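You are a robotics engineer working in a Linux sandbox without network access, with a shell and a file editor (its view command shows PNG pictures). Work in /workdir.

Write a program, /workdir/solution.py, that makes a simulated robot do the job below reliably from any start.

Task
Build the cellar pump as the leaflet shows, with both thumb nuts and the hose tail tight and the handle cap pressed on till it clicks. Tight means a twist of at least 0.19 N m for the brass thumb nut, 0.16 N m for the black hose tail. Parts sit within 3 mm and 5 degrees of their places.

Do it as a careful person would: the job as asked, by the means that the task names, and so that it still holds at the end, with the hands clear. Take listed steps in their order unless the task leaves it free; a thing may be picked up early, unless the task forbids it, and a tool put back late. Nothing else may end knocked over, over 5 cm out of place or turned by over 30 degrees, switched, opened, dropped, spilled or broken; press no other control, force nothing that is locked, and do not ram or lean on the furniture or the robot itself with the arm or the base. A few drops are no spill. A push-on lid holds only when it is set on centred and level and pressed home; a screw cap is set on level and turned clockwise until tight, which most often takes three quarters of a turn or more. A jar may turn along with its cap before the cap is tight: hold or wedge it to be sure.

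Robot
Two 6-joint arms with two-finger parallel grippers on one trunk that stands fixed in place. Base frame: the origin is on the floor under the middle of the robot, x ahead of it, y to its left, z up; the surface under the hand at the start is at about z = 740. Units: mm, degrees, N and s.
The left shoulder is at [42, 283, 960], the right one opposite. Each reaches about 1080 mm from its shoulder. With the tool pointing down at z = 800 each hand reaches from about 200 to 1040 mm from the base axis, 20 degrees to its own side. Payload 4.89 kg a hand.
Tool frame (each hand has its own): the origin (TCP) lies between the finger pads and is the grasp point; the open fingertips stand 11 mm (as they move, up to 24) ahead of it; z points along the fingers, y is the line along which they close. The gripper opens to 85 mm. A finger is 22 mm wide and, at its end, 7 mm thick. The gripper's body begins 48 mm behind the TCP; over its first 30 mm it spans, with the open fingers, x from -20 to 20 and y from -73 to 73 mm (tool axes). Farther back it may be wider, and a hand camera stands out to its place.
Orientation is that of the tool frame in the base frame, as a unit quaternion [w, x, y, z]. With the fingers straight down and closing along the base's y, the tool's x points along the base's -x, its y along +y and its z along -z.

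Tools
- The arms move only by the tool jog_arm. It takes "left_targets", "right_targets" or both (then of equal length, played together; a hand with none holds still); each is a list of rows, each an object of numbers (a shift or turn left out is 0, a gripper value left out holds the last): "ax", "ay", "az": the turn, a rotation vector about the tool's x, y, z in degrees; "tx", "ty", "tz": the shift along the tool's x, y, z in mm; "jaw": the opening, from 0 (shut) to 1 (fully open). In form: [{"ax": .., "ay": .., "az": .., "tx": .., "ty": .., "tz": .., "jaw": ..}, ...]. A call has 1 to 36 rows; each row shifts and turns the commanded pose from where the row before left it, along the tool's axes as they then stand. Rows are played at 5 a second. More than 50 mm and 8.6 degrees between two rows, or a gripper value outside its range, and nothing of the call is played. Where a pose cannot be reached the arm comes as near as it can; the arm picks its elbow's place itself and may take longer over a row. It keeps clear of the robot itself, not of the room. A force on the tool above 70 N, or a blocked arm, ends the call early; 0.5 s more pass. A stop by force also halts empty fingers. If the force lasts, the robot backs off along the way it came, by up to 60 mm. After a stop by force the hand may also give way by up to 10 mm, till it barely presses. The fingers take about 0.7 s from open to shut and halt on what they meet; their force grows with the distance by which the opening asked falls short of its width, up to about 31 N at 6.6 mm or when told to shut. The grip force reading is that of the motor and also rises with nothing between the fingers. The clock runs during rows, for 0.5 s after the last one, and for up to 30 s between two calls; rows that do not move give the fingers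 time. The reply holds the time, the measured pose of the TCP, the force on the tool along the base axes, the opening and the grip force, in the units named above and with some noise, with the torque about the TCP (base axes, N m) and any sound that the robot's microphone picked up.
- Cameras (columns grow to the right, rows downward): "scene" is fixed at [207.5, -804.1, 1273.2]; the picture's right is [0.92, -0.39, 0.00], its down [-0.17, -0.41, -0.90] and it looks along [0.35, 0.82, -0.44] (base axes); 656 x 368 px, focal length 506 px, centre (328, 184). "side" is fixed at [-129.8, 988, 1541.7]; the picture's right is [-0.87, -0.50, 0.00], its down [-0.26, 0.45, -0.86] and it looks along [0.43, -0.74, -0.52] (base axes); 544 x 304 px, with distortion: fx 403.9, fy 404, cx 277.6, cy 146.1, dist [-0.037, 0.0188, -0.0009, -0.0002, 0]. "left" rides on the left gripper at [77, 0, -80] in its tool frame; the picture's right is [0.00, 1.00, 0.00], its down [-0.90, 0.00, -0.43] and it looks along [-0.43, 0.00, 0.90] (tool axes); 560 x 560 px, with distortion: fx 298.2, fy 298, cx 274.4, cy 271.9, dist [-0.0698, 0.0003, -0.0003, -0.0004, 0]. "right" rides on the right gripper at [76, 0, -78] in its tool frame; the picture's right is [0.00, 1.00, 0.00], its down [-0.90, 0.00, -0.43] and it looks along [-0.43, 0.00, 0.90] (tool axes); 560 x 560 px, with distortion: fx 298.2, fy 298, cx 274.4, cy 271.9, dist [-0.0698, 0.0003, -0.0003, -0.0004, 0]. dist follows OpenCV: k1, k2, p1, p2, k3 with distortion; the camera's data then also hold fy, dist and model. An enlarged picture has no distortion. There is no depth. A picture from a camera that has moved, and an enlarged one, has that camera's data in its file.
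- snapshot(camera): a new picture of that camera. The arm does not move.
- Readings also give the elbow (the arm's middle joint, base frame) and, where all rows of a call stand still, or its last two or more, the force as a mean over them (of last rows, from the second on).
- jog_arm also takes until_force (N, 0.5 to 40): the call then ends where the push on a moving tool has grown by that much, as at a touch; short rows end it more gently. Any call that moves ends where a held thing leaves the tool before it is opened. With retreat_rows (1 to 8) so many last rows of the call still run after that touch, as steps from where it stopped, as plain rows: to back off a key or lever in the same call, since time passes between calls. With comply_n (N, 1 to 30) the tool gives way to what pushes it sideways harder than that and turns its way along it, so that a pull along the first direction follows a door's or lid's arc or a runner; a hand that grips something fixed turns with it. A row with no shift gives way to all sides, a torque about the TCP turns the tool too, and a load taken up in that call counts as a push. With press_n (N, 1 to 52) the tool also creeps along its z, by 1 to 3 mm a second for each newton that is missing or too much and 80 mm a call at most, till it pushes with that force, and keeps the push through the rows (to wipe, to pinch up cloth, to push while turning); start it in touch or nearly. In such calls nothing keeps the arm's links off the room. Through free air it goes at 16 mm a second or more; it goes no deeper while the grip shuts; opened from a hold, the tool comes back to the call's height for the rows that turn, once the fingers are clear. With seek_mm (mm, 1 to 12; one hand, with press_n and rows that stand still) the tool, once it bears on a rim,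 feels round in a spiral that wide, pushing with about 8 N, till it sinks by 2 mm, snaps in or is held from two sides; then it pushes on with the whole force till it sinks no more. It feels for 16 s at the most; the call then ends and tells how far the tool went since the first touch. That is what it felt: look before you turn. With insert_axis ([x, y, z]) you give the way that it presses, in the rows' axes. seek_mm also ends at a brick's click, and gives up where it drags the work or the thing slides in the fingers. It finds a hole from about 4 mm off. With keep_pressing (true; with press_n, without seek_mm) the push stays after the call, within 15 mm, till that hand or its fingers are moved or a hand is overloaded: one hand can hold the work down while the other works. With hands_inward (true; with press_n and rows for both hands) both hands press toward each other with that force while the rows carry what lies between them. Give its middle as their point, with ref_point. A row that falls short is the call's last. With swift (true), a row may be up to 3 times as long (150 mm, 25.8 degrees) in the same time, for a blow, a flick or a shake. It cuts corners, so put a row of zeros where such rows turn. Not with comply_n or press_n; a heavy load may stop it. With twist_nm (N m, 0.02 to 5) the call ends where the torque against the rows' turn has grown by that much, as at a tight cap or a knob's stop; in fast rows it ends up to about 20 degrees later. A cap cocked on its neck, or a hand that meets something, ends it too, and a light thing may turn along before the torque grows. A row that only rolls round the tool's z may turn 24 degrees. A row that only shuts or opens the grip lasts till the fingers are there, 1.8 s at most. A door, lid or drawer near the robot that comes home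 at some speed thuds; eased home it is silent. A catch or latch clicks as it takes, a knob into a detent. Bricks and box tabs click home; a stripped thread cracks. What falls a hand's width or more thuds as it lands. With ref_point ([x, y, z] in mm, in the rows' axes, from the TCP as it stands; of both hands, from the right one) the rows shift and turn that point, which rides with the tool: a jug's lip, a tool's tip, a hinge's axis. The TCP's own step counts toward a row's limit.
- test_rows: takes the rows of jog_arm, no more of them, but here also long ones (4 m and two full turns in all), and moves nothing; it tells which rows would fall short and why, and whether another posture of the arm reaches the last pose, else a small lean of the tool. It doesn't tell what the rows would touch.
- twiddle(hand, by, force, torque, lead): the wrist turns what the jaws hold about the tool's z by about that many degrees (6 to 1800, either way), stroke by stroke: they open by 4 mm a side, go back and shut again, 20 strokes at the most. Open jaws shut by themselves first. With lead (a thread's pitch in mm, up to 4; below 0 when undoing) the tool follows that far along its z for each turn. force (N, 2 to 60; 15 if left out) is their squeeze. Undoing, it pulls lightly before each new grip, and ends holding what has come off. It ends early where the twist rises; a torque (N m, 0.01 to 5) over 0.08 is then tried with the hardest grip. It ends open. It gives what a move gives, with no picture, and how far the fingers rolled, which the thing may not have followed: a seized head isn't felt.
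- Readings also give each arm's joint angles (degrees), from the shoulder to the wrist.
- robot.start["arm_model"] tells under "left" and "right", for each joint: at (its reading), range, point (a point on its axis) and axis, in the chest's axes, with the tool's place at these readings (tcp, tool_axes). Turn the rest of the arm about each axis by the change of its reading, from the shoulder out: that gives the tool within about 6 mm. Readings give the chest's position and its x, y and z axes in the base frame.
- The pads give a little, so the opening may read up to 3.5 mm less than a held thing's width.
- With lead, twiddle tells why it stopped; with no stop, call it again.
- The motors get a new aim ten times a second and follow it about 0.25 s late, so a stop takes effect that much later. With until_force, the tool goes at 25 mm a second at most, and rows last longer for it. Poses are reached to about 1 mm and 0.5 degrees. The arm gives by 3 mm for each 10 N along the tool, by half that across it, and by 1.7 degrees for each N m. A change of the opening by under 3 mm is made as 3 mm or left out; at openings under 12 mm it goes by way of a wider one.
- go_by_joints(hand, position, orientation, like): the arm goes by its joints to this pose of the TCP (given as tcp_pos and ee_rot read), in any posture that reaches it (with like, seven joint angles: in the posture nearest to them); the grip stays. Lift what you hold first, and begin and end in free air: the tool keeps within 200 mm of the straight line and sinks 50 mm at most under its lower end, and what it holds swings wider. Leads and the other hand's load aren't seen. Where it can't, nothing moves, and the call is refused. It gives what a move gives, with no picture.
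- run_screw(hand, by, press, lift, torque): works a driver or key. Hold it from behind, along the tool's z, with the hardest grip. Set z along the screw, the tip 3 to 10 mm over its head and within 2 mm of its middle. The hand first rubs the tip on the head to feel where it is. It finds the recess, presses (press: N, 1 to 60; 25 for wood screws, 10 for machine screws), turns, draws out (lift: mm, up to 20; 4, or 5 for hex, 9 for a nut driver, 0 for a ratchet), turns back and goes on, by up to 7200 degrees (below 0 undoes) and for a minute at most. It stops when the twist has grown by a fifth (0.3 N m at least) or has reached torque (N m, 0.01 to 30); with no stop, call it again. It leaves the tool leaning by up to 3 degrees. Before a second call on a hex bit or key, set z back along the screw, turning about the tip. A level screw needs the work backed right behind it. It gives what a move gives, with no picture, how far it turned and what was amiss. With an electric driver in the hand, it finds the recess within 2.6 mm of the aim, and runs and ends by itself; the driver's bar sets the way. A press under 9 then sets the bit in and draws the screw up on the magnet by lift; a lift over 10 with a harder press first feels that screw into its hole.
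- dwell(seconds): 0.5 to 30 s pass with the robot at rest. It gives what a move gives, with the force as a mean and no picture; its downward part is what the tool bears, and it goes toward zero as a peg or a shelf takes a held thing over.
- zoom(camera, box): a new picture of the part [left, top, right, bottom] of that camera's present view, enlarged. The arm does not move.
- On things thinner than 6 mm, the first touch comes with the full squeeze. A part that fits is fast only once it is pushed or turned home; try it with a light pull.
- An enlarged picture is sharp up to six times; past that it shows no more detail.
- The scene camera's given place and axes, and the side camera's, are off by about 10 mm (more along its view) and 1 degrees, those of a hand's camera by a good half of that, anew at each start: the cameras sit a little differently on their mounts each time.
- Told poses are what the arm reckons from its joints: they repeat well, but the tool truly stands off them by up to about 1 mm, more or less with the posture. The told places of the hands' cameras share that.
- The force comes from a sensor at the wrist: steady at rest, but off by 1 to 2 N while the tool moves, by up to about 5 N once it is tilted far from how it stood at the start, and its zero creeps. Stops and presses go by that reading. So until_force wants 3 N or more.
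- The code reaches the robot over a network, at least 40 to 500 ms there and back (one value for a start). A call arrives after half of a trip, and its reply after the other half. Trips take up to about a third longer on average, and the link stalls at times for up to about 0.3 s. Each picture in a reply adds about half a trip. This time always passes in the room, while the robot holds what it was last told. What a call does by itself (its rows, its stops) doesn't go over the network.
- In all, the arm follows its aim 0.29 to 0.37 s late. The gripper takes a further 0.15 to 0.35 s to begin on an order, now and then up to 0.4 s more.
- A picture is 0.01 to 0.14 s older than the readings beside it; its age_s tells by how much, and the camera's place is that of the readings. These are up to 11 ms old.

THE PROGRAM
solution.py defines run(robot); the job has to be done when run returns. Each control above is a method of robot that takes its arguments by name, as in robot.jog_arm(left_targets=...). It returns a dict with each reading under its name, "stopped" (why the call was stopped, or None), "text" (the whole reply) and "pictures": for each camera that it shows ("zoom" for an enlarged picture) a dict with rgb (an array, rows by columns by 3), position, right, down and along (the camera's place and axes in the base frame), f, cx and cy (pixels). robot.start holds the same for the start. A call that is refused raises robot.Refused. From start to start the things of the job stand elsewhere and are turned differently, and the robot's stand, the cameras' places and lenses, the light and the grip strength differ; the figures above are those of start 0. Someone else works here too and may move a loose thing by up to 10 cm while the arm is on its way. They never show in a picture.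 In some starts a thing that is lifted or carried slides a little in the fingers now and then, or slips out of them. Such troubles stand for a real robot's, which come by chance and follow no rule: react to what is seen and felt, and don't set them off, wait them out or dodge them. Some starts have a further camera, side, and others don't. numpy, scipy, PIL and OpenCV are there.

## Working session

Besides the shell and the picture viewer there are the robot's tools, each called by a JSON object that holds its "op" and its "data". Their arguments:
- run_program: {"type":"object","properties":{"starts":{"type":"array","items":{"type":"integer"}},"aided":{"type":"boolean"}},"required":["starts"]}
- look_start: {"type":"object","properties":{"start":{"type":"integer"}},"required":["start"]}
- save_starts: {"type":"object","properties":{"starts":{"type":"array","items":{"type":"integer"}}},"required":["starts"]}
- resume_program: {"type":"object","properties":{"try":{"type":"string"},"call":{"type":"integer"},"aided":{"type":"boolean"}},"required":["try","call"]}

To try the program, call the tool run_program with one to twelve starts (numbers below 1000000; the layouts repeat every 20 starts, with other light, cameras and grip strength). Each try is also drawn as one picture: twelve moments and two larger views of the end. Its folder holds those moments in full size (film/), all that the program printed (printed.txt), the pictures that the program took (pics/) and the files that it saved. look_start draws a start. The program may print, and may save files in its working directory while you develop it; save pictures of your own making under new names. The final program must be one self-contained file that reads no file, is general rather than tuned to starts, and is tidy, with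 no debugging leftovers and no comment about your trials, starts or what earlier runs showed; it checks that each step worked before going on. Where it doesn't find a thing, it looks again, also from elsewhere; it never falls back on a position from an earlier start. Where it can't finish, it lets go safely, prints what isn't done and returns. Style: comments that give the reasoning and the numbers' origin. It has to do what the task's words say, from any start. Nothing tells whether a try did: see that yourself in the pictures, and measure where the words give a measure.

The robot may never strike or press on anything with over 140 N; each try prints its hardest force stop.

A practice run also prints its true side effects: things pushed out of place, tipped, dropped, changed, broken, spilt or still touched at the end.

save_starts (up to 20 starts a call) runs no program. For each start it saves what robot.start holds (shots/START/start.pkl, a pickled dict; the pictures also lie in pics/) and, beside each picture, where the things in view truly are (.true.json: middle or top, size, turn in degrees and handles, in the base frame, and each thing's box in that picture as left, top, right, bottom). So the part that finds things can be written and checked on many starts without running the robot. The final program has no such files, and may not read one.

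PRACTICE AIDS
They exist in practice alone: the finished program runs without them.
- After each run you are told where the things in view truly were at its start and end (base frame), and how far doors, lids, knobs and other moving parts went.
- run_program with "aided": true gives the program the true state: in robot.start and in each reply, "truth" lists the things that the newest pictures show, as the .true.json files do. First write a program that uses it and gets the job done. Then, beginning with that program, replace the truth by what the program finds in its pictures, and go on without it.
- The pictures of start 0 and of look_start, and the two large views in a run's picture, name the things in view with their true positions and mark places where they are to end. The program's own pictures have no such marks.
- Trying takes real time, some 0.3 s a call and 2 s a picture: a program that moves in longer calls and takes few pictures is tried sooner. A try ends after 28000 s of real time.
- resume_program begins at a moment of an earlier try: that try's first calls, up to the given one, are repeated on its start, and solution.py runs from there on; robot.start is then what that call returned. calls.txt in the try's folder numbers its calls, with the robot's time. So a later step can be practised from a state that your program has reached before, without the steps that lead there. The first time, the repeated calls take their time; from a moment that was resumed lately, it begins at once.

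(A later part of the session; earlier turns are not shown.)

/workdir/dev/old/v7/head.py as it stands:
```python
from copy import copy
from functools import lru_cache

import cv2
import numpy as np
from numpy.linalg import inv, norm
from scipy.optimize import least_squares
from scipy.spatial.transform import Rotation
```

```bash
cd /workdir/dev; cat p8_job.py
```

```text
# ------------------------------------------------------------------ picking up


class Picker(Finder):
    """Gets a piece into a hand, held along its axis."""

    def grips_along(self, piece, leans=(0,)):
        """The ways to take a piece from above: (merit, tool pose in its frame, its width there).
        The seal stays only in fingers that reach well below its flange."""
        heights = (0, 1.2) if piece.part is SEAL else (0, 1.5, 3, 4.5)
        return [(-1.5 * higher, tool_at(0, 0, piece.tip + higher, yaw=spin) @ turn(y=lean)
                 @ shift(z=-tip_depth(piece.width)), piece.width)
                for spin, lean, higher in product(piece.spins, leans, heights)]

    def grips_across(self, piece):
        """The ways to take one that lies, by its lower end. The camera should be at that end, out of
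        the other hand's way. One that is upside down is taken aslant, from any side."""
        down = place(inv(piece.pose), piece.pose[:3, 3] - UP)
        ways = (((-40, -47), range(0, 360, 30), (0, -4, -8)) if down[2] > 0.7
                else ((0, -12, 12, -24, 24), (0, -15, 15), (0,)))
        grips = []
        for rank, (height, width, deepest) in enumerate(CROSS_GRIPS.get(piece.part, ())):
            for lean, roll, offset, share, yaw in product(*ways, (1, 0.7, 0.4, 0.2), (0, 180)):
                grip = (shift(z=height + offset) @ turn(z=heading(down) + roll) @ turn(y=90 + lean) @ turn(z=yaw)
                        @ shift(z=share * deepest - tip_depth(width)))
                # The fingertips should pass its axis by 4 mm, where it is deepest between them.
                past = min(4, share * deepest + max(lean, 0) / 10)
                if distance(fingers(round(width + 1)), place(inv(grip), piece.part.skin)).min() > -0.2:
                    merit = 2 * (past + share) - abs(lean) / 8 + 3 * (yaw > 0) - 4 * rank + offset / 4
                    grips.append((merit, grip, width))
        return grips

    def grips_beside(self, piece, held, gap):
        """The ways to take a piece along its axis while a hand has it at this grip: (merit, grip).
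        With its pads across the giver's, the taker sets right what those left open."""
        giver = [Placed(fingers(round(gap)) + WRIST, held)]
        rooms = [(distance(giver, place(grip, gripper_skin(piece.opened(width)))).min(), merit, grip)
                 for merit, grip, width in self.grips_along(piece)]
        return [(merit + 2 * min(room, 7) + 3 * abs(grip[:3, 0] @ held[:3, 1]), grip)
                for room, merit, grip in rooms if room > 1]

    def mounting_pose(self, hand, piece, grasp):
        """The tool's pose that puts the piece on its seat, turned as suits the hand best, and its merit."""
        seat = self.foot @ piece.seat
        if norm(piece.seat[:2, 3]):
            spins = [self.broadside(piece) - posture(seat @ inv(grasp))[5]]
        else:
            spins = np.arange(0, 360, piece.part.period or 15)
        points = gripper_skin(round(min(85, piece.size + 8)))
        pump = [Placed(self.pump(), self.foot)]
        mouth = place(shift(z=piece.entry + HOVER) @ seat, piece.part.few * [1, 1, 0])
        best = -np.inf, None
        for spin in spins:
            goal = seat @ turn(z=spin) @ inv(grasp)
            merit = min(self.room(place(shift(z=3) @ goal, points), [piece]), 12) - abs(posture(goal)[5]) / 60
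            if merit > best[0] and hand.reach(goal) is not None:
                merit -= 6 * hidden(pump, mouth, hand.eye(shift(z=piece.entry + HOVER) @ goal)).mean()
                best = best_of([best, (merit, goal)])
        return best

    def broadside(self, piece):
        """The tool's yaw that has both fingers beside the motor and the camera on the outside."""
        return heading(self.foot[:3, :3] @ -piece.seat[:3, 3])

    def roomy(self, piece, grips):
        """Those of the grips for which there is room, for either hand, the best first."""
        threaded = piece.twist and self.seated(piece, piece.pose, piece.play)
        choices = []
        for merit, grip, width in grips:
            goal = piece.pose @ grip
            lean = angle(goal[:3, 2], -UP)
            if lean > 55 or threaded and abs(wrap(posture(goal)[5] - self.broadside(piece))) > 10:
                continue
            # The open fingers end higher up than those that have shut on it.
            room = self.room(place(goal, gripper_skin(round(width))), [piece], 6) + 1
            for back in (0, 25, 50) if room > 0.4 else ():
                room = self.room(place(goal @ shift(z=-back), gripper_skin(piece.opened(width))), [piece], room)
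            for hand in self.hands:
                side = hand.sign * (goal[1, 3] - self.foot[1, 3])
                if room > 0.4 and side > -170:
                    choices.append((merit + 2 * room - abs(posture(goal)[5]) / 60 - lean / 10 + 3 * np.tanh(side / 100),
                                    hand, grip, width))
        return best_first(choices)

    def usable(self, piece, hand, grip):
        """Whether a hand can reach a grip, and see the piece on its way there."""
        points, others = place(piece.pose, piece.part.few), self.others(piece)
        return all(hand.reach(T) is not None and hidden(others, points, hand.eye(T)).mean() < 0.35
                   for T in (piece.pose @ grip, self.approach(piece, hand, grip)))

    def choose_grip(self, piece):
        """The best hand, grip and width to take a piece with; None if there are none."""
        if angle(piece.pose[:3, 2], UP) < 50:
            for leans in ((0,), (-12, 12)):  # a leaning tool reaches 50 mm farther
                for merit, hand, grip, width in self.roomy(piece, self.grips_along(piece, leans)):
                    if self.usable(piece, hand, grip) and (
                            not piece.part.period or self.mounting_pose(hand, piece, inv(grip))[0] > 1):
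                        log('  grip', hand.side, posture(piece.pose @ grip), 'merit', merit)
                        return hand, grip, width
            return None
        # One that lies should leave the other hand room; if it does not, it is still taken to a freer place.
        usable = (choice for choice in self.roomy(piece, self.grips_across(piece)) if self.usable(piece, *choice[1:3]))
        choices = [(merit + best_of([(-20,), *self.grips_beside(piece, grip, width)])[0], hand, grip, width)
                   for merit, hand, grip, width in islice(usable, 20)]
        log('  grip across', [(round(c[0], 1), c[1].side, posture(piece.pose @ c[2]), c[3]) for c in best_first(choices)[:1]], 'of', len(choices))
        return best_of(choices)[1:] if choices else None

    def approach(self, piece, hand, grip):
        """The pose from which the fingers feel their way to a grip: 15 mm short of the piece, and
        above the ceiling if the arm reaches that high."""
        goal = piece.pose @ grip
        short = max(35, 15 + tip_depth(0) - place(inv(grip), piece.part.skin)[:, 2].min())
        lowest = place(goal, gripper_skin(50))[:, 2].min()
        high = goal @ shift(z=-max(short, (lowest - self.ceiling()) / goal[2, 2]))
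        return high if hand.reach(high) is not None else goal @ shift(z=-short)

    def close_on(self, hand, piece, at, grip, width, view):
        """From behind the grip: comes round the piece that was seen at this pose, looks again and shuts."""
        goal = at @ grip
        back = (inv(goal) @ hand.tool)[2, 3]
        if hand.feel(6, (goal @ shift(z=back + 10), 5), (goal, 5)) and norm((inv(goal) @ hand.tool)[:3, 3]) > 3:
            raise Trouble(f'the fingers met something on their way to the {piece.name}')
        near = hand.look(place(at, piece.part.skin))
        support, seen = self.measure(piece, at, [near], 3.0, FREE)
        if support < FAINT or piece.part.apart(seen, at)[0] > 7:
            raise Trouble(f'the {piece.name} has moved')
        _, at = self.measure(piece, seen, [view, near], 1.5, FREE)
        if angle(at[:3, 2], UP) < 3:  # then it stands flat
            at = about(place(at, piece.part.middle), swing(at[:3, 2], UP)) @ at
        hand.settle(at @ grip, 1.0)
        if piece.part is SHAFT and angle(grip[:3, 2], -UP) > 45:
            hand.feel(4, (shift(z=-4) @ hand.aim, 0.8))  # only fingertips on the ground get under its middle
        hand.jaws(SEAL_SQUEEZE if piece.part is SEAL else 0)
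        log('  closed', hand.gap, hand.squeeze, hand.force, hand.tool[:3, 3])
        if not hand.holds(width):
            raise Trouble(f'the fingers missed the {piece.name}')
        # The pads draw it into the middle between them.
        grasp = inv(hand.tool) @ at
        pinch = place(grasp @ grip, UP * (tip_depth(width) - 5))
        grasp = shift(y=-pinch[1]) @ about(pinch, swing(grasp[:3, 2], grasp[:3, 2] * [1, 0, 1])) @ grasp
        if piece.part is SEAL:  # it narrows along the way they shut
            grasp = grasp @ turn(z=heading(inv(grasp)[:3, 1]) - 90)
        piece.hand, piece.grasp, piece.span = hand, grasp, hand.gap
        piece.rest, piece.fitted, piece.carried = None, False, True

    def bed(self, hand, piece, yaw, gather):
        """Both fingertips press the seal level in the casing's mouth, twice, crosswise. With
        `gather` they first close round its flange, which brings it to the middle."""
        for each in (yaw, yaw + 90):
            top = tool_at(*place(self.foot @ piece.seat, UP * (SEAL.height + tip_depth(44))), yaw=each)
            self.travel(hand, shift(z=35) @ top, 80 if gather else 44)
            if gather and each == yaw:
                hand.feel(6, (shift(z=tip_depth(55) - tip_depth(44) - 2.3) @ top, 4))
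                hand.jaws(55)
                hand.jaws(75, shift(z=35) @ top)
            hand.jaws(44)
            hand.feel(8, (shift(z=15) @ top, 5), (shift(z=-2) @ top, 1.5))
            log('  bed', each, gather, hand.tool[2, 3] - top[2, 3], hand.force)
            hand.go(shift(z=35) @ top, speed=0.5)
        hand.jaws(70)

    def settled(self, piece, hands):
        """Whether a piece that no hand holds is on its seat. The soft seal may hang askew over it."""
        for yaw, gather in ((-90, False), (-45, False), (-90, True), (-45, False)) if piece.part is SEAL else ():
            if self.check(piece, hands, LIKELY):
                return True
            hands = hands[:1]
            self.bed(hands[0], piece, yaw, gather)
        return self.check(piece, hands, LIKELY)

    def look_from(self, point, count):
        """Brings the nearer hand's camera over a point, each time from another side. Gives that hand."""
        hand = self.hands[int(point[1] > self.foot[1, 3])]
        leans = [(0, 0), (0, -25), (-25 * hand.sign, 0), (25 * hand.sign, 0), (0, -25)]
        goals = [hand.camera_over(point, 260, *lean) for lean in leans[count:] + leans]
        self.travel(hand, next((goal for goal in goals if hand.reach(goal) is not None), goals[0]), 85)
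        return hand

    def pick(self, piece):
        """Finds a piece, goes over it, finds it again from there, and shuts the fingers on it.
        One that turns out to be on its seat already is left there."""
        if piece.rest is None:
            self.look_round(piece)
        piece.misses.append(place(piece.rest, piece.part.middle))  # unless the fingers get there
        for count in range(5):
            # What showed poorly from afar, or leaves no room for a grip, may have been mistaken.
            choice = self.choose_grip(piece) if count or piece.mark > SURE else None
            middle = place(piece.rest, piece.part.middle)
            if choice:
                hand, grip, width = choice
                self.travel(hand, self.approach(piece, hand, grip), piece.opened(width))
            else:
                hand = self.look_from(middle, count)
            spots = [middle] if choice else [middle + (x, y, 0) for x, y in product((-35, 0, 35), repeat=2)]
            sketch = Sketch(hand.look(piece.points(), 25 if choice else 60), hand)
            mark, T = self.find(piece, [sketch], spots, piece.last_seen is not None, [piece.rest])
            if mark < LIKELY:
                raise Trouble(f'the {piece.name} is not where it was')
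            off, turned = piece.part.apart(T, piece.rest)
            piece.rest = piece.part.alike(T, piece.rest)
            if norm((T - self.foot @ piece.seat)[:2, 3]) < 14 and (piece.part is not CAP or self.clicked()):
                if self.settled(piece, [hand]):
                    return None
            if choice and off < 6 and turned < 8:
                piece.misses.pop()
                return self.close_on(hand, piece, piece.rest, grip, width, sketch.view)
        raise Trouble(f'no grip on the {piece.name} was found')

    def hand_over(self, piece):
        """Passes a piece that is held across to the other hand, which takes it along its axis.
        The two tools meet in a V, high over the free front of the bench."""
        giver, taker = piece.hand, self.other(piece.hand)
        half = angle(-UP, piece.grasp[:3, 2]) / 2
        meeting = shift(self.foot[0, 3] - 120, self.foot[1, 3], self.foot[2, 3] + 200)
        meeting[:3, :3] = Rotation.align_vectors([place(turn(x=way * giver.sign * half), UP) for way in (-1, 1)],
                                                 [-UP, piece.grasp[:3, 2]])[0].as_matrix()
        self.travel(giver, meeting)
        self.measure_held(piece, [giver.look(piece.points())])
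        choices = [(merit - abs(posture(piece.pose @ grip)[5]) / 60, grip)
                   for merit, grip in self.grips_beside(piece, inv(piece.grasp), giver.gap)
                   if taker.reach(piece.pose @ grip) is not None]
        if not choices:
            raise Trouble(f'the {piece.name} cannot be handed over')
        _, grip = best_of(choices)
        log('  hand over', posture(giver.tool), posture(piece.pose @ grip), max(c[0] for c in choices))
        ready = piece.pose @ grip @ shift(z=piece.tip - piece.part.height - 20)
        self.move(taker, ready @ shift(z=-70), piece.opened(piece.width))
        taker.go(ready, speed=0.5)
        view = taker.look(piece.points())
        support, at = self.measure(piece, piece.pose, [view], 3.0, FREE)
        if support < FAINT:
            raise Trouble(f'the other hand does not see the {piece.name}')
        self.close_on(taker, piece, at, grip, piece.width, view)
        giver.jaws(giver.gap + 20)
        taker.go(taker.aim @ shift(z=-60), speed=0.5)
        giver.go(giver.aim @ shift(z=-80), speed=0.5)

    def along(self, piece):
        """Whether a piece is held along its axis, and not across."""
        return angle(piece.grasp[:3, 2], -UP) < 45

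    def put_down(self, piece):
        """Sets what a hand holds on the nearest free part of the board, to take it anew."""
        hand = piece.hand
        upright = swing(piece.pose[:3, 2], UP) if self.along(piece) else swing(hand.tool[:3, 2], -UP)
        tool = upright @ shift(*-hand.tool[:3, 3]) @ hand.tool
        points = np.vstack([gripper_skin(piece.opened(hand.gap)), place(piece.grasp, piece.shape.skin)])
        spots = [place(self.foot, (-hand.sign * x, y, 0)) for x in range(120, 281, 40) for y in range(-60, 141, 40)]
        goals = [shift(*spot + UP * (12 - place(tool, points)[:, 2].min())) @ tool for spot in spots]
        goal = max(goals, key=lambda T: self.room(place(T, points[::3]) * [1, 1, 0] + UP * (self.foot[2, 3] + 25)))
        self.travel(hand, shift(z=self.ceiling() - self.foot[2, 3] - 12) @ goal)
        hand.feel(5, (goal, 5), (shift(z=-25) @ goal, 2))
        piece.release()
        hand.jaws(piece.opened(hand.gap), shift(z=100) @ hand.aim)


# ------------------------------------------------------------------ the job

# A piece comes to a halt this many mm over where it enters, as it may have slid down in the fingers.
HOVER = 14
ATTEMPTS = 8


class Job(Picker):
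    """Builds the pump, step by step."""

    def align(self, piece, hands):
        """Brings the piece just over where it enters; gives the tool's pose when it is home."""
        hand = piece.hand
        for _ in range(4):
            views, offset = self.survey(hands, piece)
            self.measure_held(piece, views, offset)
            held, seat = offset @ piece.pose, self.foot @ piece.seat
            if angle(piece.grasp[:3, 2], -UP) > 20:
                raise Trouble(f'the {piece.name} has swung in the fingers')
            if piece.guide:  # that has some play of its own
                mouth = piece.seat[:3, 3] - piece.guide.seat[:3, 3]
                mouth[2] = min(mouth[2] + piece.entry, piece.guide.part.height)
                seat[:2, 3] = place(piece.guide.rest, mouth)[:2]
            goal = piece.part.alike(seat, held)
            home = inv(offset) @ goal @ inv(piece.grasp)
            off, turned = norm((goal - held)[:2, 3]), piece.part.apart(goal, held)[1]
            log('  off', (goal - held)[:3, 3], turned, 'grasp', piece.grasp[:3, 3], piece.grasp[:3, 2])
            if off < 3 and turned < 3:
                hand.settle(shift(z=piece.entry + 5) @ home, 0.45)
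                return home
            hand.go(shift(z=piece.entry + HOVER) @ home, speed=0.3)
        raise Trouble(f'the {piece.name} does not hold still in the fingers')

    def lower(self, piece, home, seek):
        """Lowers the piece till it bears; tells whether that was at the height where it should."""
        hand, low, high = piece.hand, piece.bears - 4, max(piece.bears + 2, piece.play)
        if piece.part is SEAL:
            # A knock on the fingertips makes it spring out of them. So they stop 2 mm over the
            # casing's rim, which its flange is to lie on, and it drops the rest of the way.
            over = piece.bears + 2 - (piece.grasp[2, 3] - tip_depth(hand.gap))
            touched = hand.feel(4, (shift(z=over + 6) @ home, 4), (shift(z=over) @ home, 1.5))
            log('  lowered', touched, over, hand.tool[:3, 3] - home[:3, 3], hand.force, hand.gap)
            if not touched and hand.gap > piece.size - 4:
                # It has sprung back round, and has spread the fingers: they can now go down to the rim.
                hand.feel(4, (shift(z=-6) @ hand.aim, 1.0))
                log('  to the rim', hand.tool[:3, 3] - home[:3, 3], hand.force, hand.gap)
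                hand.jaws(piece.size + 4)
            return not touched or hand.tool[2, 3] - home[2, 3] < over + 2
        touched = hand.feel(6, (shift(z=low) @ home, 2))
        for force in (9, 12):
            left = hand.tool[2, 3] - home[2, 3]
            log('  lowered', touched, hand.tool[:3, 3] - home[:3, 3], hand.force, hand.torque)
            if not touched or left < high:
                break
            if left < piece.entry - 2:
                # It has entered and sticks: the hand yields to the push from the side and tries harder.
                yielded = shift(*hand.force[:2] * GIVE[:2]) @ hand.aim
                touched = hand.feel(force, (shift(z=home[2, 3] + low - yielded[2, 3]) @ yielded, 2))
            elif seek:
                hand.jog([STILL] * 5, press_n=9, seek_mm=4)
                touched, seek = hand.feel(force, (shift(z=home[2, 3] + low - hand.aim[2, 3]) @ hand.aim, 2)), False
        return touched and -2 < hand.tool[2, 3] - home[2, 3] < high

    def insert(self, piece, careful):
        """Puts a piece on the pump as far as it slides. The other hand's camera helps with the thin
        shaft, whose lean the hand's own cannot tell, and wherever a try has failed."""
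        hand = piece.hand
        _, home = self.mounting_pose(hand, piece, piece.grasp)
        if home is None:
            raise Trouble(f'the {piece.name} is held so that it cannot be put on')
        self.travel(hand, shift(z=piece.entry + HOVER) @ home)
        hands = [hand]
        for attempt in range(3):
            if len(hands) < 2 and (careful or attempt or piece.part is SHAFT):
                hands = self.watch(hand, place(piece.pose, piece.shape.few * [1, 1, 0.3]))
            home = self.align(piece, hands)
            if self.lower(piece, home, seek=attempt > 0):
                return hands
            # The height was wrong, or the piece has slid in the fingers or out of them: the picture tells.
            views, offset = self.survey(hands, piece)
            if self.sits(piece, views, SURE) is not None:
                return hands
            self.measure_held(piece, views, offset)
            held = offset @ piece.pose
            if self.seated(piece, held, piece.bears):
                return hands
            hand.go(shift(z=(self.foot @ piece.seat - held)[2, 3] + piece.entry + HOVER) @ hand.aim, speed=0.2)
        raise Trouble(f'the {piece.name} does not go on')

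    def press(self, piece):
        """Presses the cap on, harder each time, till it clicks. The fingertips bear on its dome."""
        for force in (15, 28, 40, 52, None):
            if self.clicked():
                return
            if force:
                piece.hand.jog([STILL] * 6, press_n=force)
                log('  pressed', force, piece.hand.tool[:3, 3], piece.hand.force)
        raise Trouble(f'the {piece.name} does not click')

    def put_on(self, piece, careful):
        """Puts a piece that is in a hand on the pump, lets go of it and checks it."""
        hands = [piece.hand]
        if not self.seated(piece, piece.pose, max(piece.bears, piece.play)):
            if not self.along(piece):
                self.hand_over(piece)
            for hand in self.hands:
                hand.clicked = False
            hands = self.insert(piece, careful)
        if piece.part is CAP:
            self.press(piece)
        hand = piece.hand
        piece.release()
        hand.jaws(piece.size + 10, shift(z=piece.part.height - piece.tip + 25) @ hand.aim)
        if not self.settled(piece, hands):
            raise Trouble(f'the {piece.name} is not on its seat')

    def follow_thread(self, screwing):
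        """Looks where a piece is on its thread, and tells the screwing hand."""
        piece = screwing.piece
        views, offset = self.survey([screwing.hand], piece)
        T = self.sits(piece, views, LIKELY)
        if T is None:
            piece.lose()
            raise Trouble(f'the {piece.name} is not on its thread')
        piece.rest = T
        screwing.place((inv(offset) @ T)[:3, 3], (T - self.foot @ piece.seat)[2, 3])

    def hold_motor(self, hand, nut):
        """A hand comes aslant from the side away from a nut and keeps pressing the motor down. The edge
        of its fingertips bears 12 mm beyond the axis, which leaves the hand at the nut 15 mm of room."""
        motor = next(piece for piece in self.pieces if piece.part is MOTOR)
        away = -unit(self.foot[:3, :3] @ nut.seat[:3, 3] * [1, 1, 0])
        goal = tool_at(0, 0, 0, *45 * np.cross(UP, away)[:2], heading(-away))
        goal = shift(*place(motor.rest, UP * MOTOR.height) + 12 * away - place(goal, (11, 0, tip_depth(0)))) @ goal
        self.move(hand, shift(*40 * (away + UP)) @ goal)
        hand.jaws(0)
        if not hand.feel(4, (shift(z=6) @ goal, 5), (shift(z=-6) @ goal, 1.2)) or norm(hand.tool - goal) > 5:
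            raise Trouble('the motor was not felt where it was seen')
        # The arm gives more along the tool than across it, so it has to go aslant to push straight down.
        way = unit(GIVE * (-UP @ goal[:3, :3]))
        hand.jog([STILL] * 6, press_n=42, insert_axis=way.tolist(), keep_pressing=True)
        log('  holding', hand.tool[:3, 3] - goal[:3, 3], hand.force, hand.torque)

    def tighten(self, screwing):
        """Tells whether a piece was brought to its twist. Fingers that squeeze with under 30 N slip round
        a nut with too little to spare, so the other hand then takes some of the seal's push off it."""
        piece, helper = screwing.piece, self.other(screwing.hand)
        if screwing.gentle or screwing.hand.strength > 30:
            return screwing.tighten()
        self.succeeds(piece.name, self.hold_motor, helper, piece)
        try:
            return screwing.tighten()
        finally:
            helper.go(shift(z=15) @ helper.aim @ shift(z=-45), speed=0.3)
            log('  let up', helper.tool[:3, 3], helper.force)
            self.park(helper)

    def screw_on(self, piece, tight):
        """Screws a piece down till the pictures show its thread nearly ended, and tightens it if asked.
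        Tells whether it was felt to be tight."""
        # A nut is left to the hand on its side, so that the other can get at the motor.
        side = round((piece.rest - self.foot)[1, 3] / STUD) * tight
        nearest = sorted(self.hands, key=lambda hand: (-hand.sign * side, norm((hand.tool - piece.rest)[:3, 3])))
        able = [each for each in (Screwing(hand, piece, self.broadside(piece)) for hand in nearest) if each.in_reach()]
        if not able:
            raise Trouble(f'no hand can turn the {piece.name}')
        screwing, vain = able[0], 0
        self.travel(screwing.hand, screwing.above(), screwing.width + 10)
        self.follow_thread(screwing)
        screwing.come_down()
        while screwing.strokes_left() > 0:
            strokes, before = min(12, screwing.strokes_left()), screwing.left
            resists = screwing.spin(strokes)
            self.follow_thread(screwing)
            log('  run down', strokes, 'sunk', before - screwing.left, 'left', screwing.left)
            stands = before - screwing.left < 0.3 * strokes * screwing.lead
            if (resists or stands) and screwing.left < 2:  # it bears already
                break
            vain += stands
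            if vain == 3:
                raise Trouble(f'the thread does not take the {piece.name}')
        felt_tight = tight and self.tighten(screwing)
        screwing.let_go()
        self.follow_thread(screwing)
        if tight and not self.seated(piece, piece.rest):
            raise Trouble(f'the {piece.name} has jammed above its seat')
        return felt_tight

    def fit_piece(self, piece, careful):
        """Takes a piece and puts it on, unless it is there already, and screws it on if it has a thread."""
        if not piece.fitted and not piece.hand:
            self.pick(piece)
        if piece.hand:
            self.put_on(piece, careful)
        # The motor rocks on the soft seal, so no nut is tightened till both are down.
        last = all(other.fitted for other in self.pieces if other.part is piece.part)
        piece.done = self.screw_on(piece, last) if piece.twist else True

    def recover(self, piece, anew):
        """After a trouble: draws the empty hands back, and gives up a piece that has left the
        fingers or is guided by the pump. One that is held across, or with `anew` any, is set down."""
        if piece.pose is not None and not piece.fitted and (
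                not piece.hand or not piece.hand.holds(piece.span)
                or self.seated(piece, piece.pose, max(piece.entry - 5, piece.bears))):
            piece.lose()
        for hand in self.hands:
            if hand is not piece.hand and hand.tool[2, 3] < self.foot[2, 3] + 260:
                hand.jaws(max(hand.gap, piece.wrench[1]) + 8)
                hand.go(hand.eased(hand.aim @ shift(z=-70)), speed=0.4)
        if piece.hand and (anew or not self.along(piece)):
            self.put_down(piece)

    def succeeds(self, subject, action, *arguments):
        """Tries an action, and says what went wrong."""
        try:
            action(*arguments)
            return True
        except (Trouble, self.robot.Refused) as trouble:
            print(f'With the {subject}: {trouble}.')
            return False

    def step(self, piece):
        """One step of the leaflet, taken up again after each trouble."""
        for attempt in range(ATTEMPTS):
            if self.succeeds(piece.name, self.fit_piece, piece, attempt > 0 and piece.hand is not None):
                return
            self.succeeds(piece.name, self.recover, piece, attempt % 2 == 1)
        raise Trouble(f'the {piece.name} failed {ATTEMPTS} times')

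    def build(self):
        self.find_foot()
        for hand in self.hands:
            self.calibrate(hand)
        for piece in self.steps:
            self.step(piece)
            checkpoint(self, self.steps.index(piece) + 2 * (piece is self.steps[6] and piece.done))

    def leave(self):
        """Sets down what a hand may still hold, and takes both hands away from the pump."""
        for hand in self.hands if self.foot is not None else ():
            if self.held(hand):
                self.succeeds(f'{hand.side} hand', self.put_down, self.held(hand))
            self.succeeds(f'{hand.side} hand', self.park, hand)


def run(robot):
    job = Job(robot)
    try:
        job.build()
    except (Trouble, robot.Refused) as trouble:
        print(f'Stopped, as {trouble}.')
    job.leave()
    left = [f'{piece.name} (on, but not felt to be tight)' if piece.fitted else piece.name
            for piece in job.pieces if not piece.done]
    print('Not done: ' + ', '.join(left) + '.' if left else 'The pump is built.')
```

```bash
cd /workdir/dev; cat head.py p4_hand.py
```

```text
"""Builds the cellar pump in the leaflet's order: strainer, casing, shaft, impeller, seal, motor,
two thumb nuts, poppet, hose tail and handle cap.

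Each part has a model of simple solids, whose edges are fitted to enlarged pictures from the hands'
cameras. The same fit finds a part on the bench, tells how it sits in the fingers and checks it on
its seat. The fits are good to half a millimetre once each camera has been calibrated on the pump's
foot. Parts are lowered by feel; one that lies is passed to the other hand, which stands it up.
A step that goes wrong is taken up again from a new look."""

from copy import copy
from functools import lru_cache
from itertools import islice, product

import cv2
import numpy as np
from numpy.linalg import inv, norm
from scipy.optimize import least_squares
from scipy.spatial.transform import Rotation
# ------------------------------------------------------------------ one arm with its gripper and camera

DOWN = turn(y=180)  # fingers straight down, the camera on the side of the robot
ROW_KEYS = ('tx', 'ty', 'tz', 'ax', 'ay', 'az')
STILL = {'tx': 0.0}
GIVE = np.array([0.15, 0.15, 0.3])  # mm that the tool gives for each newton, along its axes
# Joint limits that keep clear of the stretched and the folded elbow, of the wrist's flip and of
# the hand meeting its own forearm.
SOFT_LIMITS = np.array([(-160, 160), (-85, 105), (-1, 1), (10, 155), (0, 200), (20, 160), (-168, 168)])


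class Trouble(Exception):
    """Something did not go as planned; the step is taken up again from a new look."""


def opening(gap):
    return {'jaw': float(np.clip(gap / 85, 0, 1))}


def posture(T):
    """A tool pose as place, lean from straight down (two numbers) and turn about its own axis."""
    lean = swing(-UP, T[:3, 2])
    return np.r_[T[:3, 3], rotvec(lean)[:2], heading((inv(lean) @ T @ DOWN)[:3, 0])]


def tool_at(x, y, z, lean_x=0.0, lean_y=0.0, yaw=0.0):
    return shift(x, y, z) @ turn(lean_x, lean_y) @ turn(z=yaw) @ DOWN


class Hand:
    def __init__(self, robot, side):
        self.robot, self.side = robot, side
        self.sign = 1 if side == 'left' else -1
        self.strength = 0.0  # the hardest grip that it has shown, in N
        self.read(robot.start)
        model = robot.start['arm_model'][side]
        self.zero, self.pivots, self.axes = (np.array(model[k], float) for k in ('at', 'point', 'axis'))
        self.pivots += robot.start['chest position']
        self.zero_tool = self.aim = self.tool
        ranges = np.array(model['range'], float)
        self.limits = np.maximum(SOFT_LIMITS[:, 0], ranges[:, 0]), np.minimum(SOFT_LIMITS[:, 1], ranges[:, 1])
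        self.lens = robot.start['pictures'][side]
        self.mount = inv(self.tool) @ View(self.lens).told
        self.correction = np.eye(4)  # from the camera's told pose to its true one
        self.clicked = False  # whether a click was heard while this hand moved

    def read(self, reply):
        w, *xyz = reply[f'{self.side}_ee_rot']
        self.tool = shift(*reply[f'{self.side}_tcp_pos'])
        self.tool[:3, :3] = Rotation.from_quat([*xyz, w]).as_matrix()
        self.joints = np.array(reply[f'{self.side}_joint angles'], float)
        self.force = np.array(reply[f'{self.side}_ft_force'], float)
        self.torque = np.array(reply[f'{self.side}_ft_torque'], float)
        self.gap = float(reply[f'{self.side}_finger_gap'])
        self.squeeze = float(reply[f'{self.side}_gripper_force'])
        self.strength = max(self.strength, self.squeeze)
        return reply

    # ---- kinematics

    def chain(self, joints):
        """The tool's pose, and a point on each joint's axis and its direction."""
        T, pivots, axes = np.eye(4), [], []
        for pivot, axis, change in zip(self.pivots, self.axes, joints - self.zero):
            pivots.append(place(T, pivot))
            axes.append(T[:3, :3] @ axis)
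            step = turn(*axis * change)
            step[:3, 3] = pivot - step[:3, :3] @ pivot
            T = T @ step
        return T @ self.zero_tool, np.array(pivots), np.array(axes)

    def bones(self, joints):
        """Points along the middle of the forearm, the wrist and the gripper."""
        T, pivots, _ = self.chain(joints)
        corners = [*pivots[3:], T[:3, 3]]
        return np.vstack([np.linspace(a, b, 8) for a, b in zip(corners, corners[1:])])

    def solve(self, goal, joints):
        """The joint angles for a pose near to that of the given ones; None if there are none."""
        for _ in range(12):
            T, pivots, axes = self.chain(joints)
            spin = cv2.Rodrigues(goal[:3, :3] @ T[:3, :3].T)[0].ravel()
            error = np.r_[goal[:3, 3] - T[:3, 3], 200 * spin]
            if norm(error) < 2:
                return joints
            J = np.c_[np.cross(axes, T[:3, 3] - pivots), 200 * axes].T
            change = np.degrees(J.T @ np.linalg.solve(J @ J.T + 25 * np.eye(6), error))
            joints = joints + change * min(1.0, 25 / np.abs(change).max())
        return None

    def line(self, start, joints, goal):
        """A straight way from start to goal, as (first posture, last posture, last joints), turning
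        whichever way round the wrist allows; None if the arm cannot follow it."""
        a, b = posture(start), posture(goal)
        short = wrap(b[5] - a[5])
        slack = np.minimum(self.limits[0], joints - 1), np.maximum(self.limits[1], joints + 1)
        for yaw in (short, short - np.copysign(360, short)):
            b[5], q = a[5] + yaw, joints
            count = 1 + int(max(norm((b - a)[:3]) / 90, norm((b - a)[3:5]) / 15, abs(yaw) / 45))
            for u in np.arange(1, count + 1) / count:
                q = self.solve(tool_at(*a + (b - a) * u), q)
                if q is None or (q < slack[0]).any() or (q > slack[1]).any():
                    break
            else:
                return a, b.copy(), q
        return None

    def reach(self, goal):
        """The joint angles at a pose, coming from where the arm stood at first; None if out of reach."""
        way = self.line(self.zero_tool, self.zero, goal)
        return None if way is None else way[2]

    def eased(self, goal):
        """The pose, or if that is too far out, the same with the tool leaning back as little as will do."""
        axis = unit(np.cross(goal[:3, 3] - self.pivots[0], UP))
        poses = (about(goal[:3, 3], turn(*axis * lean)) @ goal for lean in (0, 8, 16, 24))
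        return next((T for T in poses if self.reach(T) is not None), goal)

    # ---- moving

    def jog(self, rows, **options):
        reply = self.robot.jog_arm(**{f'{self.side}_targets': rows}, **options)
        self.follow(rows, reply)
        return reply

    def follow(self, rows, reply):
        """Keeps track of the commanded pose, on which the next rows build. The arm comes to rest
        up to 0.5 mm off it, so one reading tells it only roughly."""
        self.read(reply)
        self.clicked |= any(sound in str(reply.get('heard')) for sound in ('snap', 'click'))
        start = self.aim
        for row in rows:
            step = [row.get(key, 0.0) for key in ROW_KEYS]
            self.aim = self.aim @ shift(*step[:3]) @ turn(*step[3:])
        relaxed = self.tool @ shift(*-GIVE * (self.force @ self.tool[:3, :3]) * (norm(self.force) > 3))
        off = inv(self.aim) @ relaxed
        lost = reply['stopped'] or norm(off[:3, 3]) > 2 or norm(rotvec(off)) > 1
        far = norm(self.aim[:3, 3] - start[:3, 3]) > 100
        self.aim = relaxed if lost else (self.aim @ shift(*off[:3, 3] * (0.8 if far else 0.3))
                                         @ turn(*rotvec(off) * 0.3))

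    def rows_through(self, poses, start=None):
        steps = [inv(a) @ b for a, b in zip([self.aim if start is None else start, *poses], poses)]
        return [dict(zip(ROW_KEYS, map(float, np.r_[step[:3, 3], rotvec(step)]))) for step in steps]

    def glide(self, stops, speed=1.0):
        """A pose for each row of a way through free air: straight from stop to stop, easing in and
        out, at up to 80 mm and 18 degrees a row."""
        poses, at, joints = [], self.aim, self.joints
        for stop in stops:
            way = self.line(at, joints, stop)
            if way is None:
                raise Trouble(f'the {self.side} arm cannot reach a pose')
            a, b, joints = way
            length = max(norm((b - a)[:3]) / 80, (norm((b - a)[3:5]) + abs(b[5] - a[5])) / 18) / speed
            pace, at = np.array([0.25]), stop
            while pace.sum() < length:
                row = np.arange(len(pace) + 1)
                pace = np.minimum(1, 0.25 + 0.35 * np.minimum(row, row[::-1]))
            poses += [tool_at(*a + (b - a) * u) for u in np.cumsum(pace) / pace.sum()]
        return poses

    def go(self, *stops, speed=1.0, gap=None):
        """Moves through the stops; the fingers take this opening on the way."""
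        play({self: self.glide(stops, speed)}, gap)

    def settle(self, goal, within=0.6):
        """Goes to the goal, and again till the readings have it close enough across the tool."""
        for _ in range(4):
            off = inv(goal) @ self.tool
            if norm(off[:3, 3] * [1, 1, 0.4]) < within and norm(rotvec(off)) < 0.5:
                break
            self.go(goal)

    def feel(self, force, *legs):
        """Moves along legs, each a goal and the mm to a row, till the push has grown by `force`.
        Tells whether it has. A stop takes 0.35 s, in which 1.5 mm a row add 9 N."""
        poses, start = [], self.aim
        for goal, step in legs:
            rest = inv(start) @ goal
            count = 1 + int(max(norm(rest[:3, 3]) / step, norm(rotvec(rest)) / 4))
            poses += [start @ shift(*rest[:3, 3] * u) @ turn(*rotvec(rest) * u)
                      for u in np.arange(1, count + 1) / count]
            start = goal
        return any(self.jog(self.rows_through(poses[first:first + 35]) + [STILL], until_force=force)['stopped']
                   for first in range(0, len(poses), 35))

    def jaws(self, gap, *stops):
        """Opens or shuts the fingers, and when they are there goes through the stops."""
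        self.jog([opening(gap), *self.rows_through(self.glide(stops, 0.4)), STILL])

    def holds(self, width):
        """Whether there is a thing this wide between the fingers; even the soft seal takes 1 N."""
        return abs(self.gap - width) < 3.8 and self.squeeze > 0.45

    # ---- looking

    def camera_over(self, point, away, lean_x=0.0, lean_y=0.0, yaw=0.0, inward=0.0):
        """The tool pose from which the camera sees the point `away` mm off: straight along the
        tool, or by `inward` degrees toward the fingers."""
        sight = place(turn(y=-inward), UP * away)
        return tool_at(*point, lean_x, lean_y, yaw) @ shift(*-self.mount[:3, 3] - sight)

    def eye(self, tool=None):
        return ((self.tool if tool is None else tool) @ self.mount @ self.correction)[:3, 3]

    def look(self, points, border=8.0):
        """An enlarged picture of the room round these points."""
        p = place(inv(self.tool @ self.mount @ self.correction), np.atleast_2d(points))
        depth = np.maximum(p[:, 2:], 20)
        xy = np.clip(p[:, :2] / depth, -1.2, 1.2)
        bent = xy * (1 + self.lens['dist'][0] * (xy * xy).sum(1, keepdims=True))
        uv = [self.lens['cx'], self.lens['cy']] + self.lens['f'] * bent
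        side = min(self.lens['rgb'].shape[:2])
        # Past six times an enlarged picture shows no more.
        half = np.clip(np.ptp(uv, axis=0).max() / 2 + border * self.lens['f'] / depth.mean(),
                       side / 11, side / 2)
        middle = np.clip((uv.min(0) + uv.max(0)) / 2, half, side - half)
        return self.picture([int(round(c)) for c in (*middle - half, *middle + half)])

    def picture(self, frame):
        return View(self.robot.zoom(camera=self.side, box=frame)['pictures']['zoom'], self.correction)


def play(ways, gap=None):
    """Plays the poses of one hand or of both together, 35 rows to a call."""
    longest = max(map(len, ways.values()))
    for first in range(0, longest, 35):
        count = min(35, longest - first) + 1
        rows = {hand: (hand.rows_through(poses[first:first + 35]) + [STILL] * count)[:count]
                for hand, poses in ways.items()}
        for hand in ways if gap else ():
            rows[hand][count // 3] = {**rows[hand][count // 3], **opening(gap)}
        robot = next(iter(ways)).robot
        reply = robot.jog_arm(swift=True, **{f'{hand.side}_targets': rows[hand] for hand in ways})
        for hand in ways:
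            hand.follow(rows[hand], reply)
        if reply['stopped']:
            raise Trouble(f"an arm was stopped: {reply['stopped']}")
```

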